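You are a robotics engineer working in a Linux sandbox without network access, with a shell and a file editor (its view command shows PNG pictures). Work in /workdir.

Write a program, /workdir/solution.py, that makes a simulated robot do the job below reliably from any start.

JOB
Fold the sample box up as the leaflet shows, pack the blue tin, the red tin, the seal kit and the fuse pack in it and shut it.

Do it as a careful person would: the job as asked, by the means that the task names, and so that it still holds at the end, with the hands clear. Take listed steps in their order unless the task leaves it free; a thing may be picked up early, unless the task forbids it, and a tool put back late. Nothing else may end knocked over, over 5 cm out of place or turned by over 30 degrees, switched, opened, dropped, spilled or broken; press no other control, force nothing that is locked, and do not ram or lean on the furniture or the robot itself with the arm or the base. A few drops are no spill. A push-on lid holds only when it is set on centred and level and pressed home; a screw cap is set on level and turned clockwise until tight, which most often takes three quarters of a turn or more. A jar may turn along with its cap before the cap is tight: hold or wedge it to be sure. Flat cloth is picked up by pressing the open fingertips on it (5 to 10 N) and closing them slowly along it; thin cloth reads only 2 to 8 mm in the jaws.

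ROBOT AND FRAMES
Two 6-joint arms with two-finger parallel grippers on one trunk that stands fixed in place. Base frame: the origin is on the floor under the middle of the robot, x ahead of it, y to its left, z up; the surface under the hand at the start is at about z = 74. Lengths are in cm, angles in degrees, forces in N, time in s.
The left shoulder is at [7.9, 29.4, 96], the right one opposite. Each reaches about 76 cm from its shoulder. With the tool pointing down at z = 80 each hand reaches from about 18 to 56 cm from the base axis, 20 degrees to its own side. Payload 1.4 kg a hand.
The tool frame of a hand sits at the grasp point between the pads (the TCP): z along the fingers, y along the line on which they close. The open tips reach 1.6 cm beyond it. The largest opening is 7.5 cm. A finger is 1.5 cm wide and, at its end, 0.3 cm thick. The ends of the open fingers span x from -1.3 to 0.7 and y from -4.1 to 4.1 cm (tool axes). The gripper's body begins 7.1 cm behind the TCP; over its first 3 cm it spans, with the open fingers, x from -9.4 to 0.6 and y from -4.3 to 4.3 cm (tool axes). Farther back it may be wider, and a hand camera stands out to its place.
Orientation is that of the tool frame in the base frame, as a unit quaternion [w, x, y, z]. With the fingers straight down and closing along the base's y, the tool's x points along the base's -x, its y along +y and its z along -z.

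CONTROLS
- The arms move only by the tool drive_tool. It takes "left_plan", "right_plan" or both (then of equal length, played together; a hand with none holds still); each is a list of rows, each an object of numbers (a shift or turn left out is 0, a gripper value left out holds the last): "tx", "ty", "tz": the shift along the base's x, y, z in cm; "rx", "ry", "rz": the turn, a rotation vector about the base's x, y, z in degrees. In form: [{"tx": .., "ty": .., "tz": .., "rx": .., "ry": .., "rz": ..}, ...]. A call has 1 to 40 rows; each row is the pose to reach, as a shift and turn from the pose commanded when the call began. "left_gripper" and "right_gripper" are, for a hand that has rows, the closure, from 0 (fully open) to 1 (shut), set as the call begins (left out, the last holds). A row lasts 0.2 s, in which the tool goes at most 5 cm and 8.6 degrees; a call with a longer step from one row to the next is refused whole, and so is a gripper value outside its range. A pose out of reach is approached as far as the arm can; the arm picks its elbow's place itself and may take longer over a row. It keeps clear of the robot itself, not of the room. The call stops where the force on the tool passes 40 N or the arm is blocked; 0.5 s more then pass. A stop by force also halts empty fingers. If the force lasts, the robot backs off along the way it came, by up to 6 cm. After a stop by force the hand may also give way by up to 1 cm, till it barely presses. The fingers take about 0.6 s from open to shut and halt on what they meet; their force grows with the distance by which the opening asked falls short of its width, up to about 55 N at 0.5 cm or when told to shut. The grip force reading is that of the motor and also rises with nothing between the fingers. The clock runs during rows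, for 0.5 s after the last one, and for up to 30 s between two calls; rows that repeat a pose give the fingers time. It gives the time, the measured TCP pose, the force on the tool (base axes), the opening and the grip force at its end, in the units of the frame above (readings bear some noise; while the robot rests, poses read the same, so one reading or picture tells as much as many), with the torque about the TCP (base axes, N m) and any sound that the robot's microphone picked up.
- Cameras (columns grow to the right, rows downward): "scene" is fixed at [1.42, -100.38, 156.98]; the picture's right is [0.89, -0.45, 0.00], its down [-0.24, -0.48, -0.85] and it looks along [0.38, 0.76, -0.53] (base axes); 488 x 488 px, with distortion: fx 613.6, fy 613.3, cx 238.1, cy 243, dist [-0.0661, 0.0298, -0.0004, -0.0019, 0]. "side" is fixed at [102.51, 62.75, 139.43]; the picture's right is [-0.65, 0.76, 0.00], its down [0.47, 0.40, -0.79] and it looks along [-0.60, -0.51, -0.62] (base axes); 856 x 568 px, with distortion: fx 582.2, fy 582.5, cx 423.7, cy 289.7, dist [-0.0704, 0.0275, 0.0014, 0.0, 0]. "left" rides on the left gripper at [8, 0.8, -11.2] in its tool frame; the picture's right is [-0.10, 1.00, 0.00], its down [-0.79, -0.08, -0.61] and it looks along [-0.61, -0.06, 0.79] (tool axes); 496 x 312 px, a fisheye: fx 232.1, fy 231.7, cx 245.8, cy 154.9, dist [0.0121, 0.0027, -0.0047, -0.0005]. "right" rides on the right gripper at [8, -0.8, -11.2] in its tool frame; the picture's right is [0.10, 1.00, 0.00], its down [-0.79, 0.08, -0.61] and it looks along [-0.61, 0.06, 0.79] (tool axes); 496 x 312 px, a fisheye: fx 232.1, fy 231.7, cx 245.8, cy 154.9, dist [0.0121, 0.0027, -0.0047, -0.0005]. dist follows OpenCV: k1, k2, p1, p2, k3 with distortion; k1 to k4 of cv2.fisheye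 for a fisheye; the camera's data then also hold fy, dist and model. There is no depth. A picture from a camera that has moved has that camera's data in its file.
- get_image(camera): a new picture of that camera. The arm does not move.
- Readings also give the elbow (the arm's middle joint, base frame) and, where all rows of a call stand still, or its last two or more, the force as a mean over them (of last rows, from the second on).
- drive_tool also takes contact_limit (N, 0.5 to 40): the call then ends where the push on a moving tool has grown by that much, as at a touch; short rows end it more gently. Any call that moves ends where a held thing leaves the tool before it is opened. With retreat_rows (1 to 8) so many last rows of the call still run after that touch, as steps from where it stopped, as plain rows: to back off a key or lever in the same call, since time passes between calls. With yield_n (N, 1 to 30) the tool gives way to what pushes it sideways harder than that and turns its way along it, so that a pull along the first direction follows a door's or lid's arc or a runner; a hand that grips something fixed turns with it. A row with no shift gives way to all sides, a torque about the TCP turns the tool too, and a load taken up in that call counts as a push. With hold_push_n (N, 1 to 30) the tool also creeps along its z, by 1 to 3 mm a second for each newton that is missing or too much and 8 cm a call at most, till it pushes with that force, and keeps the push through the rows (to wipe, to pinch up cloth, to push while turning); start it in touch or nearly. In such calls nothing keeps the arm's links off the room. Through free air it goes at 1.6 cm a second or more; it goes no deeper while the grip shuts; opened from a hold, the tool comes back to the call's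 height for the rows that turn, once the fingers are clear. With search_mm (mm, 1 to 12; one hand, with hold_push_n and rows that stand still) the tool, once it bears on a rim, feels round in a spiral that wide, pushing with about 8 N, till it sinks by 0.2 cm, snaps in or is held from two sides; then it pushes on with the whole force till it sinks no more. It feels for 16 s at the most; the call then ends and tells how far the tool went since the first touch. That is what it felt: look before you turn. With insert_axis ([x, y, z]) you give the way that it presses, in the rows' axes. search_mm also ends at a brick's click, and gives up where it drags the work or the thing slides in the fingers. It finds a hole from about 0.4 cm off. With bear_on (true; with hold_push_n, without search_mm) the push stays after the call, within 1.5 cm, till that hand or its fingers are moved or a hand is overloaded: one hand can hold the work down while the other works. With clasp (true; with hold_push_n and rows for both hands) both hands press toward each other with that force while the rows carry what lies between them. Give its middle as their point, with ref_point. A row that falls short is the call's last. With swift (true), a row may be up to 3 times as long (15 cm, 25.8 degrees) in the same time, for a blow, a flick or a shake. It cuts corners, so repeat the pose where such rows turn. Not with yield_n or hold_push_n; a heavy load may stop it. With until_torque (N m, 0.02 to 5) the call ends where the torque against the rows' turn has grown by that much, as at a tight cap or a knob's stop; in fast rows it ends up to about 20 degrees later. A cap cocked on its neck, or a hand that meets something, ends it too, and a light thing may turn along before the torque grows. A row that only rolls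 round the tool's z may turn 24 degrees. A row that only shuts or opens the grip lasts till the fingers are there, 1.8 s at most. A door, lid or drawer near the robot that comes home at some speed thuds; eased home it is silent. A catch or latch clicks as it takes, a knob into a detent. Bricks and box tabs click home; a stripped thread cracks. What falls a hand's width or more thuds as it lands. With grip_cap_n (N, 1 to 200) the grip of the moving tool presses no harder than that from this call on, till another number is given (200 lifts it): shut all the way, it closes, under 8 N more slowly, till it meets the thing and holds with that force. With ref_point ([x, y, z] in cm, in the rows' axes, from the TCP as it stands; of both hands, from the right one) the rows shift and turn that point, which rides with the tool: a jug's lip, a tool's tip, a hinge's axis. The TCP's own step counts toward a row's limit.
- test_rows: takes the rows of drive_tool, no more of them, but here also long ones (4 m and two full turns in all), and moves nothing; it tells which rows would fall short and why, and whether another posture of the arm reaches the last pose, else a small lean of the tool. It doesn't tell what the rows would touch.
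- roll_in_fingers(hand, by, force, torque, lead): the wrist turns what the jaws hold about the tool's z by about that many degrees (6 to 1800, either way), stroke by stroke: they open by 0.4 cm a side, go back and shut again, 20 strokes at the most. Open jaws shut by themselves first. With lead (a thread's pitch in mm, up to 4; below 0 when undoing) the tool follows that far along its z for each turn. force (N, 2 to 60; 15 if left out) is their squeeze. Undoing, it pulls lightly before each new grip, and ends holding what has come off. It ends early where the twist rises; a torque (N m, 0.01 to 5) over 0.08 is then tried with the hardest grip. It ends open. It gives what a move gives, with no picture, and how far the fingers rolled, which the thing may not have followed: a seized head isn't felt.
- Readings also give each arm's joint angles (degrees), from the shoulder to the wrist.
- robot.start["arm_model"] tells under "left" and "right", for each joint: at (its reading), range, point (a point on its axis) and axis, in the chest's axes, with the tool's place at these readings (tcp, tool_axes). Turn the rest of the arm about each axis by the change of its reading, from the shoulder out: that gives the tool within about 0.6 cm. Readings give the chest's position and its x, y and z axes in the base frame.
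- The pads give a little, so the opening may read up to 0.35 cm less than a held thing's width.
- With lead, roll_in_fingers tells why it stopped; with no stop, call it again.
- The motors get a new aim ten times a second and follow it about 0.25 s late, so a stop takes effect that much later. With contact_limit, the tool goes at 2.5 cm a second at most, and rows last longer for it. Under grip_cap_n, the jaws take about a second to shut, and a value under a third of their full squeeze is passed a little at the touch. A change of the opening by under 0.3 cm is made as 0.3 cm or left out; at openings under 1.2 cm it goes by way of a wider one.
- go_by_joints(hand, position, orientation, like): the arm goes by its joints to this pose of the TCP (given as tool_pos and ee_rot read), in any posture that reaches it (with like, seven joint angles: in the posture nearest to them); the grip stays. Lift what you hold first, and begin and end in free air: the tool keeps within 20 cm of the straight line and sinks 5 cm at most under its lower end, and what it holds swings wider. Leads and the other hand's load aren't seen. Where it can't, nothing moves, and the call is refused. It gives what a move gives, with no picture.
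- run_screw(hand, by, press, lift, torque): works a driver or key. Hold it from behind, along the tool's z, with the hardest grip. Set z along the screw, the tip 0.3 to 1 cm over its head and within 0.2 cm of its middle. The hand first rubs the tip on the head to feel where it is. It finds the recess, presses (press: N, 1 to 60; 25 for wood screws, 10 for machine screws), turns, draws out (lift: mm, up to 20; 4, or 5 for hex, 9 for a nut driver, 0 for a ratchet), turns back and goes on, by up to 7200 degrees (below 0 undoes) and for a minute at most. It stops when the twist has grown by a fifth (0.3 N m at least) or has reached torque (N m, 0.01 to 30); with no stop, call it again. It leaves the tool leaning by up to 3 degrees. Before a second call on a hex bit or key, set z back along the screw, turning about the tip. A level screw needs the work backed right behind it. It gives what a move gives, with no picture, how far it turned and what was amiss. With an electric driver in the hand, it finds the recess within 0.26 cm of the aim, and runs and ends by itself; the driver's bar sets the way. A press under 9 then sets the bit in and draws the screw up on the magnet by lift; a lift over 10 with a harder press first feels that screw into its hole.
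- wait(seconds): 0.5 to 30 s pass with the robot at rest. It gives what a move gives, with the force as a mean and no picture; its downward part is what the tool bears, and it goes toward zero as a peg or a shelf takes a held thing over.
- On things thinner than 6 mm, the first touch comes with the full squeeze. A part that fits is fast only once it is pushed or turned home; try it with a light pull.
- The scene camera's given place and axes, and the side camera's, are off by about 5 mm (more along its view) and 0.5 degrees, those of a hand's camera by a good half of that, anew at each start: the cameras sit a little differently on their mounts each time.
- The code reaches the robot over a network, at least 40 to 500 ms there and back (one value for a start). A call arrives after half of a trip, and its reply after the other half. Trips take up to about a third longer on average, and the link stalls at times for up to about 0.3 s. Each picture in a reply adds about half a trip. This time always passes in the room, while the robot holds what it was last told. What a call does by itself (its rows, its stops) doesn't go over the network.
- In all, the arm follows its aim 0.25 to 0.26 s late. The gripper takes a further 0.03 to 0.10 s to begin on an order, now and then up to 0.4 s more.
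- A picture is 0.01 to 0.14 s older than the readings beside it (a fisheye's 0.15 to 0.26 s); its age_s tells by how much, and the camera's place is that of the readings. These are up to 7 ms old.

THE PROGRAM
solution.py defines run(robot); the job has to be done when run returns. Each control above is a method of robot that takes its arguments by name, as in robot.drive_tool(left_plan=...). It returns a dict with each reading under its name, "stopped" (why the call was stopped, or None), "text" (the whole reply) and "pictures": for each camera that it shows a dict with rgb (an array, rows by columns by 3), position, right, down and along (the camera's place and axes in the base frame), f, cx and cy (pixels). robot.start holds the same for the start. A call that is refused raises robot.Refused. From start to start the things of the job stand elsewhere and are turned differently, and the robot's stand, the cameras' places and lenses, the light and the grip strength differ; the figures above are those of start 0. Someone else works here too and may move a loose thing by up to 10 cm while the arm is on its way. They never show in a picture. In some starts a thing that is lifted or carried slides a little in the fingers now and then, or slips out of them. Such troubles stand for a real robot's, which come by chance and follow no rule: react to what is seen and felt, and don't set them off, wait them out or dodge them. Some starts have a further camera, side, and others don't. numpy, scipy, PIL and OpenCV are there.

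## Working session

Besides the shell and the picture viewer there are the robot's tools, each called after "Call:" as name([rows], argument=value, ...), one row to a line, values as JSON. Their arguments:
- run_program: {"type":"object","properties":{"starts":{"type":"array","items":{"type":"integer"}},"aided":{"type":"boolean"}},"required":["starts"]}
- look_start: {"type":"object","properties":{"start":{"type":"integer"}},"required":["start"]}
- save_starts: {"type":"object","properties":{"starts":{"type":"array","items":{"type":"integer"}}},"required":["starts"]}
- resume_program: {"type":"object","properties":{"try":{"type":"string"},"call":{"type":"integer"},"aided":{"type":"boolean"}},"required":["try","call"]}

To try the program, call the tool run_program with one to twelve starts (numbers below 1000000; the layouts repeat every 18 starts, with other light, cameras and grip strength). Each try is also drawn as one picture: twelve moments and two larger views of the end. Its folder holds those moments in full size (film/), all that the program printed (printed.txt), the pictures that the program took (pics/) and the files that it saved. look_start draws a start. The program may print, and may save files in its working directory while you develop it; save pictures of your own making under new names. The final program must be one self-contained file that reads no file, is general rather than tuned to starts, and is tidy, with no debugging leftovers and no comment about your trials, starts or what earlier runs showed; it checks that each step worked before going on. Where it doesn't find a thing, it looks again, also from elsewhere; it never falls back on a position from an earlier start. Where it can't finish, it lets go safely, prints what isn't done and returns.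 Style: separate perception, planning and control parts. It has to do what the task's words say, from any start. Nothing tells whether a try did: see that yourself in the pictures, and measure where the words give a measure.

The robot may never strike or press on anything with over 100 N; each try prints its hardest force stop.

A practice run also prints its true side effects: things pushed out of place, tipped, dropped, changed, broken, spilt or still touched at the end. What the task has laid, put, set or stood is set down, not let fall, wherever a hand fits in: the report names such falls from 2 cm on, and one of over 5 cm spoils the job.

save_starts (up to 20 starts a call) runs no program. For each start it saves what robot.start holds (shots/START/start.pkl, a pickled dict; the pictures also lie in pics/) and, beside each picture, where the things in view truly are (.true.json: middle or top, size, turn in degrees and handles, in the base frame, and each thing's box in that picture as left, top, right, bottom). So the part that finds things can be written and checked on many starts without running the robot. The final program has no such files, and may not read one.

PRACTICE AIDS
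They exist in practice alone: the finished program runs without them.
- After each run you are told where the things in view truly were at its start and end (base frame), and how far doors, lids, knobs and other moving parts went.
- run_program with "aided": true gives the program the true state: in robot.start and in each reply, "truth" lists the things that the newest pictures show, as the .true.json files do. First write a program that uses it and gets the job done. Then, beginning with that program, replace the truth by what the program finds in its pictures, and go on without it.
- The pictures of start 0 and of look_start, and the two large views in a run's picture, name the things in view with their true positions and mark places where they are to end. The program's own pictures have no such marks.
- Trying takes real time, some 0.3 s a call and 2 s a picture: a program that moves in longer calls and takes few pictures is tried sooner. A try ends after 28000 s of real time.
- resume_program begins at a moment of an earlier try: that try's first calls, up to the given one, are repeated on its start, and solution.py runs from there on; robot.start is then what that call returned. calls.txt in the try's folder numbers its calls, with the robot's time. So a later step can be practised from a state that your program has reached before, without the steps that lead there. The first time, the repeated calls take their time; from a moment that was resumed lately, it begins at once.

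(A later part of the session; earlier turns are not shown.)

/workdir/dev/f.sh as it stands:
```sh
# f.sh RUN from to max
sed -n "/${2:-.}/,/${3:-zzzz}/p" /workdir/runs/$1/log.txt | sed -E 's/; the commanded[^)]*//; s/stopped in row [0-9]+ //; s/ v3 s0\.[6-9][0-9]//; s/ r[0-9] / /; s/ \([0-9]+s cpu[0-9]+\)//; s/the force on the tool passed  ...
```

Call:
resume_program(try="105_start0", call=407, aided=true)

```text
start 0: the program ran to its end; ended at 659 s after 56 calls; force stops 0; side effects: sample box front is still touched; sample box inner is still touched; picture: runs/108_start0/film.png
truly, at the start (base frame, cm): sample box middle [46.0, 0.4, 74.1], turned 6.0 degrees; blue tin middle [54.4, -24.9, 74.9], turned -44.0 degrees; sample box inside top [46.0, 0.5, 74.3], turned 6.0 degrees; red tin middle [54.4, -38.9, 74.9], turned 2.0 degrees; seal kit middle [34.7, 40.5, 74.9], turned 44.0 degrees; fuse pack middle [63.2, 46.7, 74.9], turned -28.0 degrees; sample box left front ear middle [35.1, -12.5, 74.1], turned to -0.0 degrees (shut 90.0, open 0.0); sample box left lid wing middle [32.7, 22.2, 74.1], turned to 0.0 degrees (shut 90.0, open 0.0); sample box left side middle [34.0, -0.8, 74.1], turned to 0.0 degrees (shut 90.0, open 0.0); sample box left back ear middle [32.8, 10.7, 74.1], turned to 0.0 degrees (shut 90.0, open 0.0); sample box lid middle [43.8, 23.0, 74.1], turned to 0.0 degrees (shut 90.0, open 0.0); sample box back wall middle [44.9, 11.9, 74.1], turned to -0.0 degrees (shut 90.0, open 0.0); sample box front wall middle [47.2, -11.2, 74.1], turned to -0.0 degrees (shut 90.0, open 0.0); sample box wall top middle [47.4, -14.0, 74.1], turned to -0.0 degrees (shut 90.0, open 0.0); sample box lid flap middle [42.7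, 33.6, 74.1], turned to 0.0 degrees (shut 90.0, open 0.0); sample box inner wall middle [47.7, -16.7, 74.1], turned to 0.0 degrees (shut 90.0, open 0.0)
truly, at the end (base frame, cm): sample box middle [38.4, -8.3, 74.1], turned 5.0 degrees; blue tin middle [52.6, -29.0, 74.9], turned -49.0 degrees; sample box inside top [38.4, -8.1, 74.3], turned 5.0 degrees; red tin middle [54.4, -38.9, 74.9], turned 2.0 degrees; seal kit middle [34.2, 44.3, 74.9], turned 50.0 degrees; fuse pack middle [63.2, 46.7, 74.9], turned -28.0 degrees; sample box inner wall middle [39.1, -16.7, 76.7], turned to 99.9 degrees (shut 90.0, open 0.0); sample box front wall middle [39.1, -17.4, 76.6], turned to 90.5 degrees (shut 90.0, open 0.0); sample box wall top middle [39.1, -17.0, 79.1], turned to 80.6 degrees (shut 90.0, open 0.0); sample box left front ear middle [32.3, -17.6, 76.7], turned to 90.0 degrees (shut 90.0, open 0.0); sample box left side middle [28.7, -9.0, 76.6], turned to 88.8 degrees (shut 90.0, open 0.0); sample box right side middle [48.0, -7.5, 76.6], turned to 88.8 degrees (shut 90.0, open 0.0); sample box lid flap middle [35.9, 22.6, 83.6], turned to 1.3 degrees (shut 90.0, open 0.0); sample box left back ear middle [30.7, 0.3, 76.7], turned to 82.6 degrees (shut 90.0, open 0.0); sample box right back ear middle [44.6, 1.5, 76.7], turned to 80.3 degrees (shut 90.0, open 0.0); sample box back wall middle [37.4, 3.3, 74.3], turned to 2.9 degrees (shut 90.0, open 0.0)
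truly, parts that move: sample box left front ear turns from 90 (shut) to 0 (open) degrees: -0 at the start, -0 to 113.8 on the way, 90 at the end; sample box left lid wing turns from 90 (shut) to 0 (open) degrees: 0 at the start, 0 to 0.1 on the way, 0.1 at the end; sample box left side turns from 90 (shut) to 0 (open) degrees: 0 at the start, 0 to 91.6 on the way, 88.8 at the end; sample box left back ear turns from 90 (shut) to 0 (open) degrees: 0 at the start, 0 to 82.8 on the way, 82.6 at the end; sample box lid turns from 90 (shut) to 0 (open) degrees: 0 at the start, -1 to 72.8 on the way, 72.8 at the end; sample box back wall turns from 90 (shut) to 0 (open) degrees: -0 at the start, -0 to 2.9 on the way, 2.9 at the end; sample box front wall turns from 90 (shut) to 0 (open) degrees: -0 at the start, -0 to 92.9 on the way, 90.5 at the end; sample box wall top turns from 90 (shut) to 0 (open) degrees: -0 at the start, -0 to 97.9 on the way, 80.6 at the end
FAIL raise the lid
```

```bash
cd /workdir; sh dev/f.sh 108_start0 . zzz 36 150
```

```text
 414 r [-1.9 -11.7 6.5] d[-0 0.3 0.4] F[-4 3 2] g5.88 f89 t4 i3 ffe 89 nfe 90 fs 80
 415 r [-2 -10.8 6.8] d[-0 0.6 0.4] F[-1 4 3] g5.87 f92 t10 i8 ffe 100 nfe 104 fs 80
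 416 r [-2 -10 6.4] d[-0.1 0.4 0.6] F[2 4 -7] g5.88 f93 t18 i13 ffe 106 nfe 114 fs 80
 417 r [-1.8 -9.1 5.6] d[0.1 0.4 0.6] F[-1 1 -7] g5.91 f93 t38 i13 ffe 104 nfe 111 fs 80
 418 r [-2.1 -13.5 7.3] d[-0.1 0 -0.1] F[-4 -1 3] g5.88 f75 t19 i3 ffe 86 nfe 87 fs 80
 419 r [-2 -10.9 6.3] d[-0.1 -1 -0.3] F[1 4 -3] g5.87 f91 t28 i6 ffe 95 nfe 97 fs 80
 420 r [-1.9 -9.8 5.2] d[0 -0.9 0.2] F[0 3 -8] g5.90 f92 t55 i11 ffe 105 nfe 107 fs 81
 421 r [-1.9 -9.7 4.8] d[0 -1 1.2] F[1 5 -16] g5.90 f92 t59 i15 ffe 106 nfe 107 fs 82
 422 r [-1.9 -9.6 4.5] d[0 -0.8 2 ] F[2 5 -21] g5.90 f92 t60 i18 ffe 107 nfe 108 fs 82
 423 r [-1.9 -9.3 5.1] d[-0 -0.8 2.8] F[1 7 -23] g5.03 f92 t60 i24 ffe 107 nfe 108 fs 83
 424 r [-1.9 -9.4 4.9] d[0 -0.4 2.5] F[0 2 -21] g5.05 f91 t66 i26 ffe 107 nfe 108 fs 86
 425 r [-1.7 -9.5 4.8] d[0.2 -0 2.4] F[2 -2 -21] g5.08 f91 t67 i26 ffe 107 nfe 108 fs 86
 426 r [-1.9 -8.1 3.7] d[0 0.3 2.2] F[1 3 -16] g4.29 f90 t82 i36 ffe 93 nfe 100 fs 89
 427 r [-1.9 -9.3 1.4] d[0 -0.4 -0.1] F[2 0 -5] g4.31 f90 t98 i58 ffe 92 nfe 91 fs 90
 428 r [-1.8 -8.6 1.4] d[0.1 0.8 -0 ] F[-5 -2 -2] g2.19 f89 t93 i68 ffe 90 nfe 90 fs 90
 429 r [-1.8 -8.7 1.3] d[0.1 0.7 -0.1] F[2 0 -4] g2.02 f89 t87 i76 ffe 90 nfe 90 fs 90
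 430 r [-1.9 -9.2 1.4] d[0 0.1 -0 ] F[6 1 -4] g0.87 f90 t71 i109 ffe 90 nfe 90 fs 88
== ck9 n430 t608 roll the front wall over (34.2,-2.6,-1) f90 t71 i109 fs 88 ffe 90 fbe 80 ns 88 nfe 90 nbe 83
 TEXT 434 616.3 ['heard: click, click']
== ck10 n438 t622 lock the tabs (34.2,-2.7,-1) f90 t80 i99 fs 89 ffe 90 fbe 80 ns 89 nfe 90 nbe 83
 450 r [-1.7 -9.3 2.2] d[0.2 -0.2 0.2] F[-4 -1 0] g0.86 lid -1
 451 l [0.4 33.4 -2.4] d[0.7 0.7 -0.7] F[-3 -3 1] g7.49 lid 7 flap 1
 452 r [-1.9 -9 2.2] d[-0 -1.4 0.2] F[5 7 -15] g0.87 lid 14 flap 2
 454 l [-0.4 3.5 25.4] d[-0 0.1 0 ] F[9 -6 3] g7.50 back 2 lid 73 flap 3
 455 l [-0.4 3.5 25.4] d[-0 0.1 0.1] F[2 -2 1] g7.50 back 3 lid 73 flap 3
 456 l [-0.3 29.8 24.5] d[-0.1 0.1 -0.2] F[4 1 4] g7.50 back 3 lid 73 flap 1
 look 459 e(0.6,0.2,1) at(38.4,-8.3,5) back 5/3 lid 23/73
FAIL 10 raise the lid n 459 Trouble('the back wall does not stay up') (38.4,-8.3,5) f90 t81 i100 back 3 lid 73 flap 1 fs 89 ffe 90 fbe 80 ns 89 nfe 90
['raise_lid:1809']
```

```bash
cd /workdir; wc -l src/*.py; cat src/5_steps.py
```

```text
  238 src/1_model.py
  394 src/2_perception.py
  401 src/3_planning.py
  234 src/4_control.py
  744 src/5_steps.py
 2011 total
# =============================================================================
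# The job
# =============================================================================
# --- getting to know the place -----------------------------------------------

# Poses for looking at the blank: shift from its base in x and to the arm's side, height, yaw, roll and pitch.
LOOKOUTS = ((-1, 6, 90, -10, 0, 0), (0, 4, 88, -80, -15, 0), (2, 5, 86, 10, -20, 0), (4, 2, 90, -30, 0, -15),
            (0, -2, 87, 15, 12, 5))


def locate_blank(place):
    for arm in place.arms:
        place.park(arm)
    views = [place.view(name, (0.6, 0.5)) for name in place.fixed] + [place.view(arm, (1, 3)) for arm in place.arms]
    fit = find_blank(views)
    if fit.support < 0.4:
        raise Trouble('the flat box is not found')
    place.box = fit.box


def sight_blank(place, arm):
    """An arm's views of the flat blank from several poses."""
    box, sightings = place.box, []
    for x, y, z, yaw, roll, pitch in LOOKOUTS:
        axes = turn(vec(roll * arm.side, pitch, 0)) @ turn(Z * yaw * arm.side) @ DOWN
        wanted = Way(vec(min(box['x'], 42) + x, box['y'] + 6 * box.mirror + y * arm.side, z), axes)
        ways = [wanted.toward(Way(vec(38, 18 * arm.side, 87), axes), share) for share in np.linspace(0, 1, 12)]
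        place.travel(arm, next((way for way in ways if arm.reaches(way, margin=6)), ways[-1]), OPEN)
        view = View(place.rig.picture(arm.hand), (1, 3))
        fit = fit_camera(box, view)
        if fit.support > 0.6:
            sightings.append(Sighting(arm.read(), view.position, fit, fit_mount(view, *arm.read()[:2])))
    place.park(arm)
    if len(sightings) < 3:
        raise Trouble(f'the {arm.hand} hand does not see the flat box well')
    return sightings


def calibrate(place):
    """Find the blank, and learn from it how far the arms and the cameras are off."""
    locate_blank(place)
    sightings = [sight_blank(place, arm) for arm in place.arms]
    errors, place.box, misfit = fit_arms([arm.chain for arm in place.arms], sightings, place.box)
    if misfit > 2.5:
        raise Trouble('the views of the flat box do not agree')
    for arm, (offsets, mount) in zip(place.arms, errors):
        arm.chain.offsets, arm.mount = offsets, mount
        arm.way = arm.chain.actual(arm.command)
    views = [View(place.rig.picture(name), (0.6, 0.5)) for name in place.fixed]
    place.fixed = dict(zip(place.fixed, refine_box(place.box, views, {}).moves))


def sweep_views(place):
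    """Views of the whole table."""
    views = []
    for arm in place.arms:
        place.travel(arm, Way(vec(42, 36 * arm.side, 93), tool_axes(lean(22, X), -X)), OPEN)
        views.append(place.view(arm))
        place.park(arm)
        views.append(place.view(arm))
    return views + [place.view(name) for name in place.fixed]


def take_stock(place):
    views = sweep_views(place)
    found = {name: find_thing(name, views, place.box) for name in THINGS}
    place.things = {name: thing for name, thing in found.items() if thing}
    place.top, place.edge = find_table(views, place.box, place.things.values())
    place.furniture = np.vstack([place.furniture[:1], find_furniture(place.top)])


# --- moving the things -------------------------------------------------------

def look_into_tray(place, name):
    """Find a thing in the tray from above, or give None."""
    arm = place.back
    place.park(place.front)
    place.approach(arm, lambda box: aim(box, vec(0, 1, 12), -Z, V), OPEN)
    thing = find_packed(name, place.view(arm), place.box)
    place.park(arm)
    return thing


def find_again(place, name):
    """Look for a thing in the tray, if that is made, and all over the table."""
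    place.things.pop(name, None)
    thing = place.box['front'] > 80 and look_into_tray(place, name) or find_thing(name, sweep_views(place), place.box)
    if thing is None:
        raise Trouble(f'the {name} is not found')
    place.things[name] = thing


def look_closely(place, arm, name):
    """Find a thing from a hand that hovers over where it was; tells whether it is still there."""
    before, view = place.things[name], place.view(arm)
    thing = find_packed(name, view, place.box) if before.in_tray else find_thing(name, [view], place.box, near=before)
    if thing is None:
        find_again(place, name)
        return False
    place.things[name] = thing = thing.but(yaw=before['yaw'] + wrap(2 * (thing['yaw'] - before['yaw'])) / 2)
    return norm(thing.foot - before.foot) < 2 and (thing.kind.round or abs(thing['yaw'] - before['yaw']) < 15)


def choose_grip(place, name, upright=False):
    thing, best = place.things[name], None
    rooms = {arm: place.room(arm, without=name) for arm in place.arms}
    for cost, grip in grips(thing, sorted(place.arms, key=lambda arm: -arm.side * thing['y'])[:1]):
        if (upright and cost) or (best and cost > best[0]):
            break
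        spare = usable(grip.arm, holding_way(thing.foot, grip.heading, grip.slant), rooms[grip.arm], grip.gap)
        if spare > 0.5 and (best is None or cost + 3 * max(0, 4 - spare) < best[0]):
            best = cost + 3 * max(0, 4 - spare), grip


def pick(place, name, upright=False):
    """Take a thing up. Gives the grip, or None if no grip of the kind asked for reaches it."""
    for _ in range(5):
        if name not in place.things:
            find_again(place, name)
        grip, before = choose_grip(place, name, upright), place.things[name]
        if grip is None:
            return None
        arm = grip.arm
        place.travel(arm, holding_way(before.foot, grip.heading, grip.slant).backed(6), OPEN, 14)
        if not look_closely(place, arm, name):
            continue
        thing = place.things[name]
        grip = grip._replace(heading=grip.heading + (0 if thing.kind.round else thing['yaw'] - before['yaw']))
        way = holding_way(thing.foot, grip.heading, grip.slant)
        arm.move(way.backed(3), way, gap=grip.gap, step=1.5)
        arm.grip(0, rows=6, cap=14)
        if abs(arm.gap - grip.width) < 0.7:
            arm.holding = grip
            arm.move(way.shifted(Z * 2), way.backed(4).shifted(Z * 2), step=2)
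            return grip
        arm.grip(grip.gap)
        arm.move(way.backed(6))
    raise Trouble(f'the {name} cannot be taken')


def set_down(place, arm, foot, heading):
    grip = arm.holding
    way, thing = holding_way(foot, heading, grip.slant), place.things[grip.name]
    arm.move(way.shifted(Z * 1.5), step=2)
    arm.move(way.shifted(-Z * 0.4), step=0.6)
    arm.grip(min(OPEN, arm.gap + 1.2), rows=3)
    arm.holding = None
    place.things[grip.name] = thing.but(x=foot[0], y=foot[1], z=foot[2], yaw=thing['yaw'] + heading - grip.heading)
    arm.move(way.backed(3), way.backed(7), step=2)


def set_aside(place, arm, taken):
    """Set what an arm holds down on a spot that is easy to reach and lies outside the cells that are taken."""
    grip, shoulder, room = arm.holding, arm.chain.joints[0], place.room(arm)
    thing = place.things[grip.name]
    others = [other for other in place.things.values() if other is not thing]
    for foot in free_spots(thing, others, place.top & (taken == 0), shoulder):
        heading = grip.heading + atan(*(foot - shoulder)[1::-1]) - atan(*(thing.foot - shoulder)[1::-1])
        way = holding_way(foot, heading, grip.slant)
        if usable(arm, way, room, OPEN) > 1.5:
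            place.travel(arm, way.shifted(Z * 4))
            return set_down(place, arm, foot, heading)
    raise Trouble(f'there is no room for the {grip.name}')


def put_aside(place, name, taken):
    grip = pick(place, name)
    if grip is None:
        raise Trouble(f'the {name} is out of reach')
    set_aside(place, grip.arm, taken)


def make_room(place):
    """Move the things aside that lie where the box is folded."""
    swept = swept_cells(place.box)
    for name, thing in list(place.things.items()):
        if sample(distance_to(swept), on_grid(thing.corners())).min() < 2:
            put_aside(place, name, swept)
    for arm in place.arms:
        place.park(arm)


def lay_in_tray(place, arm):
    thing = place.things[arm.holding.name]
    others = [place.things[name] for name in place.packed]

    def slot(box):
        for foot, heading in slots(box, thing, others, arm):
            if arm.reaches(holding_way(foot, heading), holding_way(foot, heading).shifted(Z * 7)):
                return foot, heading
        raise Trouble(f'no place in the box is free for the {arm.holding.name}')

    place.approach(arm, lambda box: holding_way(*slot(box)).shifted(Z * 7))
    arm.move(holding_way(*slot(place.box)).shifted(Z * 7))
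    set_down(place, arm, *slot(place.box))


def pack(place, name):
    for _ in range(3):
        grip = pick(place, name, upright=True)
        if grip is None and place.things[name].in_tray:
            break
        if grip is None:
            put_aside(place, name, cells_under(place.box.outlines()))
            continue
        lay_in_tray(place, grip.arm)
        look_closely(place, grip.arm, name)
        place.park(grip.arm)
        if place.things[name].in_tray and lies_well(place.things[name], place.box):
            break
    if not place.things[name].in_tray:
        raise Trouble(f'the {name} does not lie in the box')
    place.packed.append(name)


# --- folding -----------------------------------------------------------------

def slide_blank(place, station):
    """Slide the box to a place, under two hands that press on its base and on its lid."""
    arms = {place.front: (-6, 20), place.back: (22, -20)}
    goal = place.box.placed(*station)

    def way(box, arm, z, press=0, pull=NONE):
        v, slant = arms[arm]
        tip, push = goal.local(box.world(vec(along[arm], v, z))), pull @ goal.frame()[0] - Z * press
        return aim(goal, tip, lean(slant, V), -U, push=push)

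    def both(ways_for, step):
        place.rig.play({arm: arm.rows(ways_for(arm), step) for arm in arms})

    def pulling(arm, path):
        pulls = [6 * unit(way(b, arm, 0).position - way(a, arm, 0).position) for a, b in zip(path, path[1:])]
        return [way(box, arm, CARD, 12, pull) for box, pull in zip(path, pulls[:1] + pulls)]

    for _ in range(5):
        if place.box.distance(goal) < 1.4:
            return
        farthest = -1.5 if place.box['far front ear'] > 30 else 1 if place.box['far side'] > 20 else 7
        along = {arm: np.clip(38 - (place.box.world(V * v)[0] + goal.world(V * v)[0]) / 2, -7, farthest)
                 for arm, (v, _) in arms.items()}
        place.travel(place.back, way(place.box, place.back, 7), 0, 15)
        place.approach(place.front, lambda box: way(box, place.front, 7), 0, 15, helpers=[place.back])
        if norm(place.back.way.tip - way(place.box, place.back, 7).tip) > 3:
            continue
        path = slide_path(place.box, goal)
        both(lambda arm: [way(path[0], arm, 1.5), way(path[0], arm, CARD, 12)], 2)
        ways = {arm: pulling(arm, path) for arm in arms}
        ends = {arm: arm.pose().tip + ways[arm][-1].tip - ways[arm][0].tip for arm in arms}
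        count = int(place.box.distance(goal) / 3) + 2
        place.rig.play({arm: arm.rows([a.toward(b, (i + 1) / count) for a, b in zip([arm.way] + ways[arm], ways[arm])
                                       for i in range(count)]) for arm in arms})
        for _ in range(3):
            lags = {arm: (ends[arm] - arm.pose().tip) * (1, 1, 0) for arm in arms}
            if max(map(norm, lags.values())) > 0.3:
                both(lambda arm: [arm.way.shifted(lags[arm] / max(1, norm(lags[arm]) / 1.5))], 0.5)
        both(lambda arm: [way(goal, arm, CARD, 6), way(goal, arm, 3), way(goal, arm, 7)], 2)
        place.box = goal
        place.look(place.front, place.back)
    if place.box.distance(goal) > 2.5:
        raise Trouble('the box does not slide to its place')


def bite(place, edge, angle, peak=0):
    """Raise a panel further, and if it stands high enough fold it over as far as peak, so that its crease takes a set.

    Tells whether the fingers got as far as that.
    """
    arm, plan = place.front, Bite(place.box, edge, angle)
    rock = next((rock for rock in range(26 if angle < 8 else 40, 14, -2)
                 if arm.reaches(plan.rocked(rock, 6 - 2 * plan.steep), plan.rocked(rock, 3), margin=3 if edge.outward @ U > 0 else 9)), 16)
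    out, over = float(angle > 12), False
    arm.move(plan.way(height=6, out=out), plan.way(height=1.2, out=out), gap=OPEN, step=2.5)
    arm.move(plan.way(height=0.7, out=out), plan.way(height=0.5), plan.way(),
             plan.way(press=plan.PRESS, moment=-0.5 if angle < 8 else -0.2), step=1.5)
    try:
        if not plan.steep:
            arm.grip(plan.span - 1, cap=10)
        for r in np.linspace(0, rock, 5)[1:]:
            gap = max(plan.gap(r, 90 + r), arm.gap - (1.1 if plan.steep else 0.45))
            arm.move(plan.rocked(r, gap + 0.15), gap=gap, cap=13 if plan.steep else 10, spin=5.5)
        over = plan.steep and arm.gap < plan.gap(rock, 90 + rock) + 0.9
        while over and arm.gap > plan.gap(rock, peak) + 0.15:
            before, gap = arm.gap, max(plan.gap(rock, peak), arm.gap - 0.7)
            arm.move(*2 * [plan.rocked(rock, gap)], gap=min(gap, before - 0.3), cap=22)
            if before - arm.gap < 0.15:
                break
    except Trouble:
        arm.move(plan.rocked(rock, arm.gap))
    place.rig.wait(4)
    arm.move(plan.way(10, press=3), gap=OPEN)
    arm.move(plan.way(height=2), plan.way(height=8))
    return over


def brace_way(box, v, toward, z=CARD, press=0, slant=25):
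    """Shut fingers that hold the box down, with the hand leaning out of the other's way."""
    return aim(box, vec(0, v, z), lean(slant, toward), -toward, push=-Z * press)


def brace(place, arm, v, toward, press, slant=25):
    if arm.bracing:
        return
    before = place.box
    place.approach(arm, lambda box: brace_way(box, v, toward, 8, 0, slant), 0, 15)
    if place.box.distance(before) < 1.3:
        place.box = before
    arm.move(brace_way(place.box, v, toward, 1.2, 0, slant), brace_way(place.box, v, toward, CARD, press, slant), step=2)
    arm.bracing = True


def unbrace(arm):
    arm.bracing = False
    arm.move(arm.pose(), arm.pose().shifted(Z * 8))


def raise_side(place, side):
    name, ears = side + ' side', [f'{side} {end} ear' for end in ENDS]
    station, creases, folds = FOR_FAR_SIDE, doubts(8, name), 0
    if side == 'near':
        overhanging = place.edge + 16.3 > FOR_NEAR_SIDE[0]
        station = (place.edge + 13, *FOR_NEAR_SIDE[1:]) if overhanging else FOR_NEAR_SIDE
    for count in range(12):
        if place.box.distance(place.box.placed(*station)) > (3 if count else 1.4):
            slide_blank(place, station)
        watch = brace_way(place.box.placed(*station), 22, -V, 13)
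< truncated lines 334-416 >
...box, 2, vec(0, -3, -12)), step=1.5)
    arm.move(under(*behind_front(15, 8.7)), under(*behind_front(30, 8.3)), step=1)
    arm.move(*[under(*behind_front(angle, radius)) for angle, radius in ((50, 6.8), (70, 6), (91, 6))], step=1.5)
    place.rig.wait(3)
    arm.move(under(*behind_front(60, 6)), under(-15.5, 4), under(-21, 9.5))
    holder.move(holding(place.box, 2), gap=3)
    holder.move(holding(place.box, 8))
    place.expect({'front': 50})
    place.look(holder, arm, creases=doubts(14, 'front'))
    if place.box['front'] < 35:
        raise Trouble('the front wall does not stay up')


def roll_front(place):
    """Sweep the top and the inner wall over the ears and squeeze the inner wall against the front wall.

    A first sweep close to the wall breaks the crease of the top, which has to take most of the bend. The second one
    lets the front wall lean outward, since leaning inward it jams the sides and the ears.
    """
    arm = place.front

    def lead(v, z, push=(0, 0), slant=25, gap=5.8):
        return astride(place.box, v, z, slant, gap / 2, push)

    def sweep(radius, out, pushes, slant):
        for a, push in pushes.items():
            arm.move(lead(radius * sin(a) - 0.45 * cos(a) - HALF_DEPTH - out, WALL + 0.15 + radius * cos(a), push, slant), step=0.5)

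    if place.box['front'] < 30:
        raise_front(place)
    brace(place, place.back, 4.5, -V, 20, 33)
    if place.box['top'] + place.box['inner'] < 80:
        place.travel(arm, lead(-21, 8, slant=45), 5.8)
        arm.move(lead(-17.5, 5.5, slant=45), *[lead(*behind_front(angle, 8), 45) for angle in (55, 72, 90)], step=1.5)
        sweep(3.2, 0, {20: (5.5, -1), 40: (5, -3.5), 60: (3, -6)}, 35)
        arm.move(lead(-9, 8.4, slant=30), lead(-10.5, 8.8, slant=30), step=1)
        sweep(4.1, 0.4, {50: (0, -2), 75: (-1, -6), 95: (-2, -8), 110: (-2.5, -7)}, 22)
    else:
        place.travel(arm, lead(-12, 8, slant=50), 5.8)
        arm.move(lead(-5.9, 7.5, (4, 0), 50), lead(-5, 5.5, (3, -4), 30), step=1)
    for v, z, push, slant, gap in ((-5.5, 2.7, (-2, -6), 8, 5), (-5.7, 1.5, (-1, -5), 0, 4.3)):
        for pull in (0, 2, 4):
            arm.move(lead(v - pull / 4, z, vec(*push) - (pull, 0), slant, gap), gap=gap, step=0.6, spin=4)
            if arm.pose().tip[2] < arm.way.tip[2] + 0.8:
                break
    arm.move(lead(-8.4, 1.4, (0, -3), 0, 1), gap=0, cap=30, step=0.5, spin=3)
    arm.grip(0)
    arm.grip(0, cap=60)
    place.expect({'front': 90, 'top': 75, 'inner': 105, **{side + ' side': 88 for side in SIDES}})
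    if not 0.5 < arm.gap < 1.4:
        raise Trouble('the inner wall does not lie against the front wall')


def click_home(place):
    """Pinch the doubled wall and bear down and outward, so that the inner wall creeps down till its tabs click home."""
    arm = place.front

    def pinch(z, down=0, out=0):
        return aim(place.box, vec(-1.5, FRONT_RIDGE, z), -Z, -U, push=vec(0, -out, -down), twist=-U * 0.02 * out)

    if arm.gap > 2:
        place.approach(arm, lambda box: front_way(box, z=10), 3)
        brace(place, place.back, 4.5, -V, 20, 33)
        arm.move(pinch(6), pinch(1.9), step=2)
    for cap, down, out in ((20, 27, 15), (26, 30, 15), (16, 28, 17), (34, 31, 15)):
        if place.rig.clicks >= 2:
            break
        arm.move(arm.pose(), gap=1.8)
        arm.move(pinch(1.9))
        arm.grip(0, rows=6, cap=cap)
        arm.move(pinch(1.3, down, out), step=0.7)
        for _ in range(8):
            if place.rig.clicks < 2:
                place.rig.wait(2.5)
        arm.move(pinch(1.4, 3))
    arm.move(arm.pose(), gap=2.2)
    arm.move(pinch(8))
    unbrace(place.back)
    if place.rig.clicks < 2:
        raise Trouble('the tabs do not click home')
    place.expect({'top': 80, 'inner': 100})


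def front_way(box, push=0, z=2.0):
    """The hand that holds the tray by its front wall."""
    return astride(box, FRONT_RIDGE, z, push=(0, -push))


def take_tray(place):
    arm = place.front
    if arm.gap < 1.4 and norm(arm.way.tip - front_way(place.box).tip) < 2:
        return
    place.approach(arm, lambda box: front_way(box, z=10), 3)
    arm.move(front_way(place.box, z=6), front_way(place.box), step=2)
    arm.grip(0, rows=3, cap=50)
    if not 0.5 < arm.gap < 1.4:
        raise Trouble('the front wall is not between the fingers')


def shift_tray(place, station):
    take_tray(place)
    goal = place.box.placed(*station)
    place.front.move(front_way(place.box, z=2.2), front_way(goal, z=2.2), front_way(goal), step=1.5, spin=3)
    place.box = goal


def lid_lookout(box):
    return aim(box, vec(-3, 33, 20), lean(25, -V), V)


def raise_lid(place):
    """Tip the tray to get a finger under the lid, and swing the lid and the back wall up."""
    arm, holder = place.back, place.front

    def under(v, z, push=(0, 0)):
        return astride(place.box, v, z, -45, 3.7, push, u=0)

    def arc(angle, radius):
        return under(HALF_DEPTH + radius * cos(angle), 0.15 + radius * sin(angle), slope(angle)[1][1:])

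    place.park(arm)
    shift_tray(place, FOR_LID)
    place.travel(arm, under(41, 8), 7.4)
    place.look(holder, arm)
    holder.move(front_way(place.box.but(tilt=14)), spin=3)
    arm.move(under(41, 4), under(38, 2), under(33, 3), step=2)
    holder.move(front_way(place.box, 12), spin=3)
    arm.move(arc(25, 24), arc(45, 23.5), arc(70, 23), arc(88, 23), arc(101, 23), step=2)
    place.rig.wait(4)
    arm.move(arc(80, 23), arc(60, 23), arc(35, 24), arc(35, 29), arc(45, 31), step=3)
    place.expect({'back': 36})
    place.look(arm, holder, creases=doubts(12, 'back', 'lid'))
    if place.box['back'] < 22:
        raise Trouble('the back wall does not stay up')


def crease_over(place, name, way_for, peak):
    """Pinch a panel of the lid and fold it over; way_for(angle, back, moment) gives the hand's way."""
    arm, angle = place.back, place.box[name]
    arm.move(way_for(angle, 3), way_for(angle), step=2)
    arm.grip(0, rows=4, cap=50)
    if not 0.08 < arm.gap < 0.7:
        raise Trouble(f'the {name} is not between the fingers')
    arm.move(*[way_for(a, 0, 0.2) for a in (*np.linspace(angle, peak, 7)[1:], peak)])
    place.rig.wait(3)
    rest = 0.645 * (peak - 13)
    arm.move(way_for((peak + rest) / 2, 0, 0.1), way_for(rest))
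    arm.grip(2.5)
    arm.move(way_for(rest, 4))
    place.expect({name: rest - 2})


def bend_wing(place, side):
    name, out, tilt = side + ' wing', U * SIDES[side], {'far': 15, 'near': 29}[side]
    arm, holder = place.back, place.front

    def way(angle, back=0, moment=0):
        box = place.box
        along, inner = slope(box['back'] + box['lid'])
        across = out * cos(angle) + inner * sin(angle)
        tip = on_lid(box['back'], box['back'] + box['lid'], 13.2 + back, -CARD / 2) + out * WING_CREASE + across * 2.7
        clear = np.clip(0.26 * (angle - 90), 0, 18)
        return aim(box, tip, -along * cos(clear) - across * sin(clear), -across, twist=np.cross(out, inner) * moment)

    shift_tray(place, FOR_WINGS)
    place.travel(arm, aim(place.box, vec(2 * SIDES[side], 39, 20), lean(35, -V), V), 6)
    holder.move(front_way(place.box.but(tilt=tilt), 4), spin=4)
    place.expect({'tilt': 0.92 * tilt, 'back': place.box['back'] + 0.07 * tilt})
    place.travel(arm, way(place.box[name], 6), 6)
    place.look(arm, holder, creases=doubts(6, 'back', name))
    crease_over(place, name, way, 160)
    place.travel(arm, aim(place.box.but(tilt=0), vec(2 * SIDES[side], 39, 20), lean(35, -V), V))
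    holder.move(front_way(place.box.but(tilt=0)), spin=4)
    place.expect({'tilt': 0})
    place.look(arm, holder, creases=doubts(12, 'back', name))
    if place.box[name] < 65:
        raise Trouble(f'the {name} does not stay bent')


def bend_flap(place):
    arm, holder = place.back, place.front

    def way(angle, back=0, moment=0):
        box = place.box
        rise = box['back'] + (20 - box['back']) * np.clip((angle - 15) / 85, 0, 1) * (moment > 0)
        across = slope(rise + box['lid'] + angle)[0]
        tip = on_lid(rise, rise + box['lid'], LID, -CARD / 2) + U + across * (1.4 + back)
        return aim(box, tip, -across, -U, twist=U * moment)

    shift_tray(place, FOR_PACKING)
    holder.move(front_way(place.box, 12))
    place.travel(arm, way(place.box['flap'], 7), 6)
    place.look(arm, holder, creases=doubts(6, 'back', 'flap'))
    crease_over(place, 'flap', way, 100)
    arm.move(way(place.box['flap'], 8))
    place.look(arm, holder, creases=doubts(12, 'back', 'flap'))
    if place.box['flap'] < 40:
        raise Trouble('the flap does not stay bent')
    holder.move(front_way(place.box))
    holder.grip(2.5)
    holder.move(front_way(place.box, z=9))
    for arm in place.arms:
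        place.park(arm)


def crease_lid(place):
    """Swing the lid nearly shut once, so that its crease takes a set."""
    arm, holder = place.back, place.front

    def stop(box, v, z):
        return astride(box, v, z, 45, u=0)

    def pushing(back, lid, along=15.3, off=0, push=1.2):
        return astride(place.box, *on_lid(back, lid, along, off)[1:], -45, 3.7, slope(lid)[1][1:] * push, u=0)

    place.approach(holder, lambda box: stop(box, -13, 7), 0, 45, creases=doubts(6, 'back', 'lid'))
    holder.move(stop(place.box, -9.6, 2.5))
    back, lid = place.box['back'], place.box['back'] + place.box['lid']
    place.travel(arm, pushing(back, lid, 24, 0, 0), 7.4)
    arm.move(pushing(back, lid, 21, 3, 0), pushing(back, lid, 15.3, 2.5, 0), step=2)
    arm.move(pushing(45, 48), pushing(60, 68), pushing(78, 90), step=2)
    arm.move(*[pushing(84, lid) for lid in (110, 130, 145, 158)], step=1.2)
    place.rig.wait(3)
    arm.move(pushing(80, 140), pushing(70, 115), pushing(55, 90), pushing(42, 70, 15.3, 2), step=2)
    arm.move(arm.way.shifted(place.box.frame()[0] @ vec(0, 10, 3)))
    place.expect({'back': 37, 'lid': 32})
    place.look(holder, arm, creases=doubts(12, 'back', 'lid'))
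    if place.box['lid'] < 15:
        raise Trouble('the lid takes no crease')


def shut_lid(place):
    """One hand brings the lid down while the other's shut fingers steer the flap in behind the front wall."""
    arm, guide = place.back, place.front

    def astride_lid(back, lid, push=3.5, slant=40, off=0):
        return astride(place.box, *on_lid(back, lid, 6, off)[1:], -slant, -3.7, slope(lid)[1][1:] * push, u=0)

    def horn(v, z, push=(0, 0), slant=-8):
        return astride(place.box, v, z, slant, 0, push, u=0)

    back, lid = place.box['back'], place.box['back'] + place.box['lid']
    place.travel(guide, astride(place.box, -13, 7, 45, u=0), 0, 45)
    guide.move(astride(place.box, -9.6, 2.5, 45, u=0))
    place.travel(arm, astride_lid(back, lid, 0, 55, 6), 7.4)
    arm.move(astride_lid(back, lid, 0, 55, 2))
    arm.move(astride_lid(back, lid, 0, 55), astride_lid(60, 110, slant=48), astride_lid(75, 135), astride_lid(90, 153), step=1.5)
    guide.move(horn(-13.5, 6.3))
    for v, push, slant in ((-10.5, (2, 0), -8), (-9.4, (4, -1), -8), (-7.3, (8, -1), -2)):
        guide.move(horn(v, 6.3, push, slant), step=0.7)
    for lid, push in ((162, 8), (168, 13), (174, 19)):
        arm.move(astride_lid(90, lid, push), step=0.5)
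    guide.move(horn(-10, 7.5))
    arm.move(astride_lid(90, 180, 20), step=0.7)
    guide.move(horn(-6.5, 9, slant=30), horn(-6.5, 5.2, (0, -10), 30), step=1.5)
    place.rig.wait(8)
    arm.move(astride_lid(85, 180, 0, off=4).shifted(place.box.frame()[0] @ V * 2))
    guide.move(horn(-7.5, 9, slant=30), horn(-12, 12, slant=30), step=1)
    arm.move(arm.way.shifted(place.box.frame()[0] @ vec(0, 8, 5)))
    place.expect({'back': 88, 'lid': 93, 'flap': 86, 'far wing': 88, 'near wing': 88})
    place.look(guide, arm, creases=doubts(12, 'back', 'lid'))
    for arm in place.arms:
        place.park(arm)
    if place.box['back'] + place.box['lid'] < 175:
        raise Trouble('the lid does not stay shut')


# --- the whole job -----------------------------------------------------------

def release(place, arm):
    """Free a hand gently and draw it back."""
    if arm.holding and arm.gap < 2:
        place.things.pop(arm.holding.name)
        arm.holding = None
    if arm.holding:
        set_aside(place, arm, cells_under(place.box.outlines()))
    if arm is place.front and place.box and place.box['tilt']:
        place.expect({'tilt': 0})
        arm.move(front_way(place.box), spin=4)
    pose, arm.bracing = arm.pose(), False
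    if place.room(arm).clearance(arm.balls()) < 2:
        arm.move(pose, gap=min(OPEN, arm.gap + 2) if arm.gap > 0.08 else None)
        backs = [way for way in (pose.backed(7), pose.shifted(Z * 7), pose.backed(4)) if arm.reaches(way)]
        arm.move(*backs[:1] or [pose], step=2)


def let_go(place):
    """Get both hands out of the way, as far as that can be done."""
    for action in (release, Workplace.park):
        for arm in (place.back, place.front):
            try:
                action(place, arm)
            except Trouble as trouble:
                print(f'the {arm.hand} hand is not clear yet: {trouble}')


Step = namedtuple('Step', 'name action arguments creases', defaults=((), ()))
FRONT, LID_CREASES = ['front', 'top', 'inner'], ['back', 'lid']
STEPS = [Step('find the box', calibrate),
         Step('find the things', take_stock),
         Step('make room', make_room),
         *[Step(f'raise the {side} side', raise_side, [side], [f'{side} side', f'{side} front ear', f'{side} back ear'])
           for side in ('near', 'far')],
         *[Step(f'fold the {end} ears in', fold_ears, [end], [f'{side} {end} ear' for side in SIDES]) for end in ENDS],
         Step('raise the front wall', raise_front, [], FRONT),
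         Step('roll the front wall over', roll_front, [], FRONT),
         Step('lock the tabs', click_home),
         Step('raise the lid', raise_lid, [], LID_CREASES),
         *[Step(f'bend the {side} wing', bend_wing, [side], ['back', f'{side} wing']) for side in SIDES],
         Step('bend the flap', bend_flap, [], ['back', 'flap']),
         *[Step(f'pack the {name}', pack, [name]) for name in THINGS],
         Step('crease the lid', crease_lid, [], LID_CREASES),
         Step('shut the lid', shut_lid, [], LID_CREASES)]


def attempt(place, step, tries=4):
    """Do a step; after a trouble let go, look what state the box is in and try again. Tells whether it is done."""
    for count in range(tries):
        try:
            if count and place.top is not None:
                place.look(*place.arms, creases=doubts(30, *step.creases))
            step.action(place, *step.arguments)
            return True
        except (Trouble, place.rig.robot.Refused) as trouble:
            print(f'{step.name}: {trouble}')
            let_go(place)
    return False


def run(robot):
    place = Workplace(robot)
    for index, step in enumerate(STEPS):
        if not attempt(place, step):
            print('Not done:', ', '.join(step.name for step in STEPS[index:]))
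            return
    print('The box is folded, packed and shut.')
```

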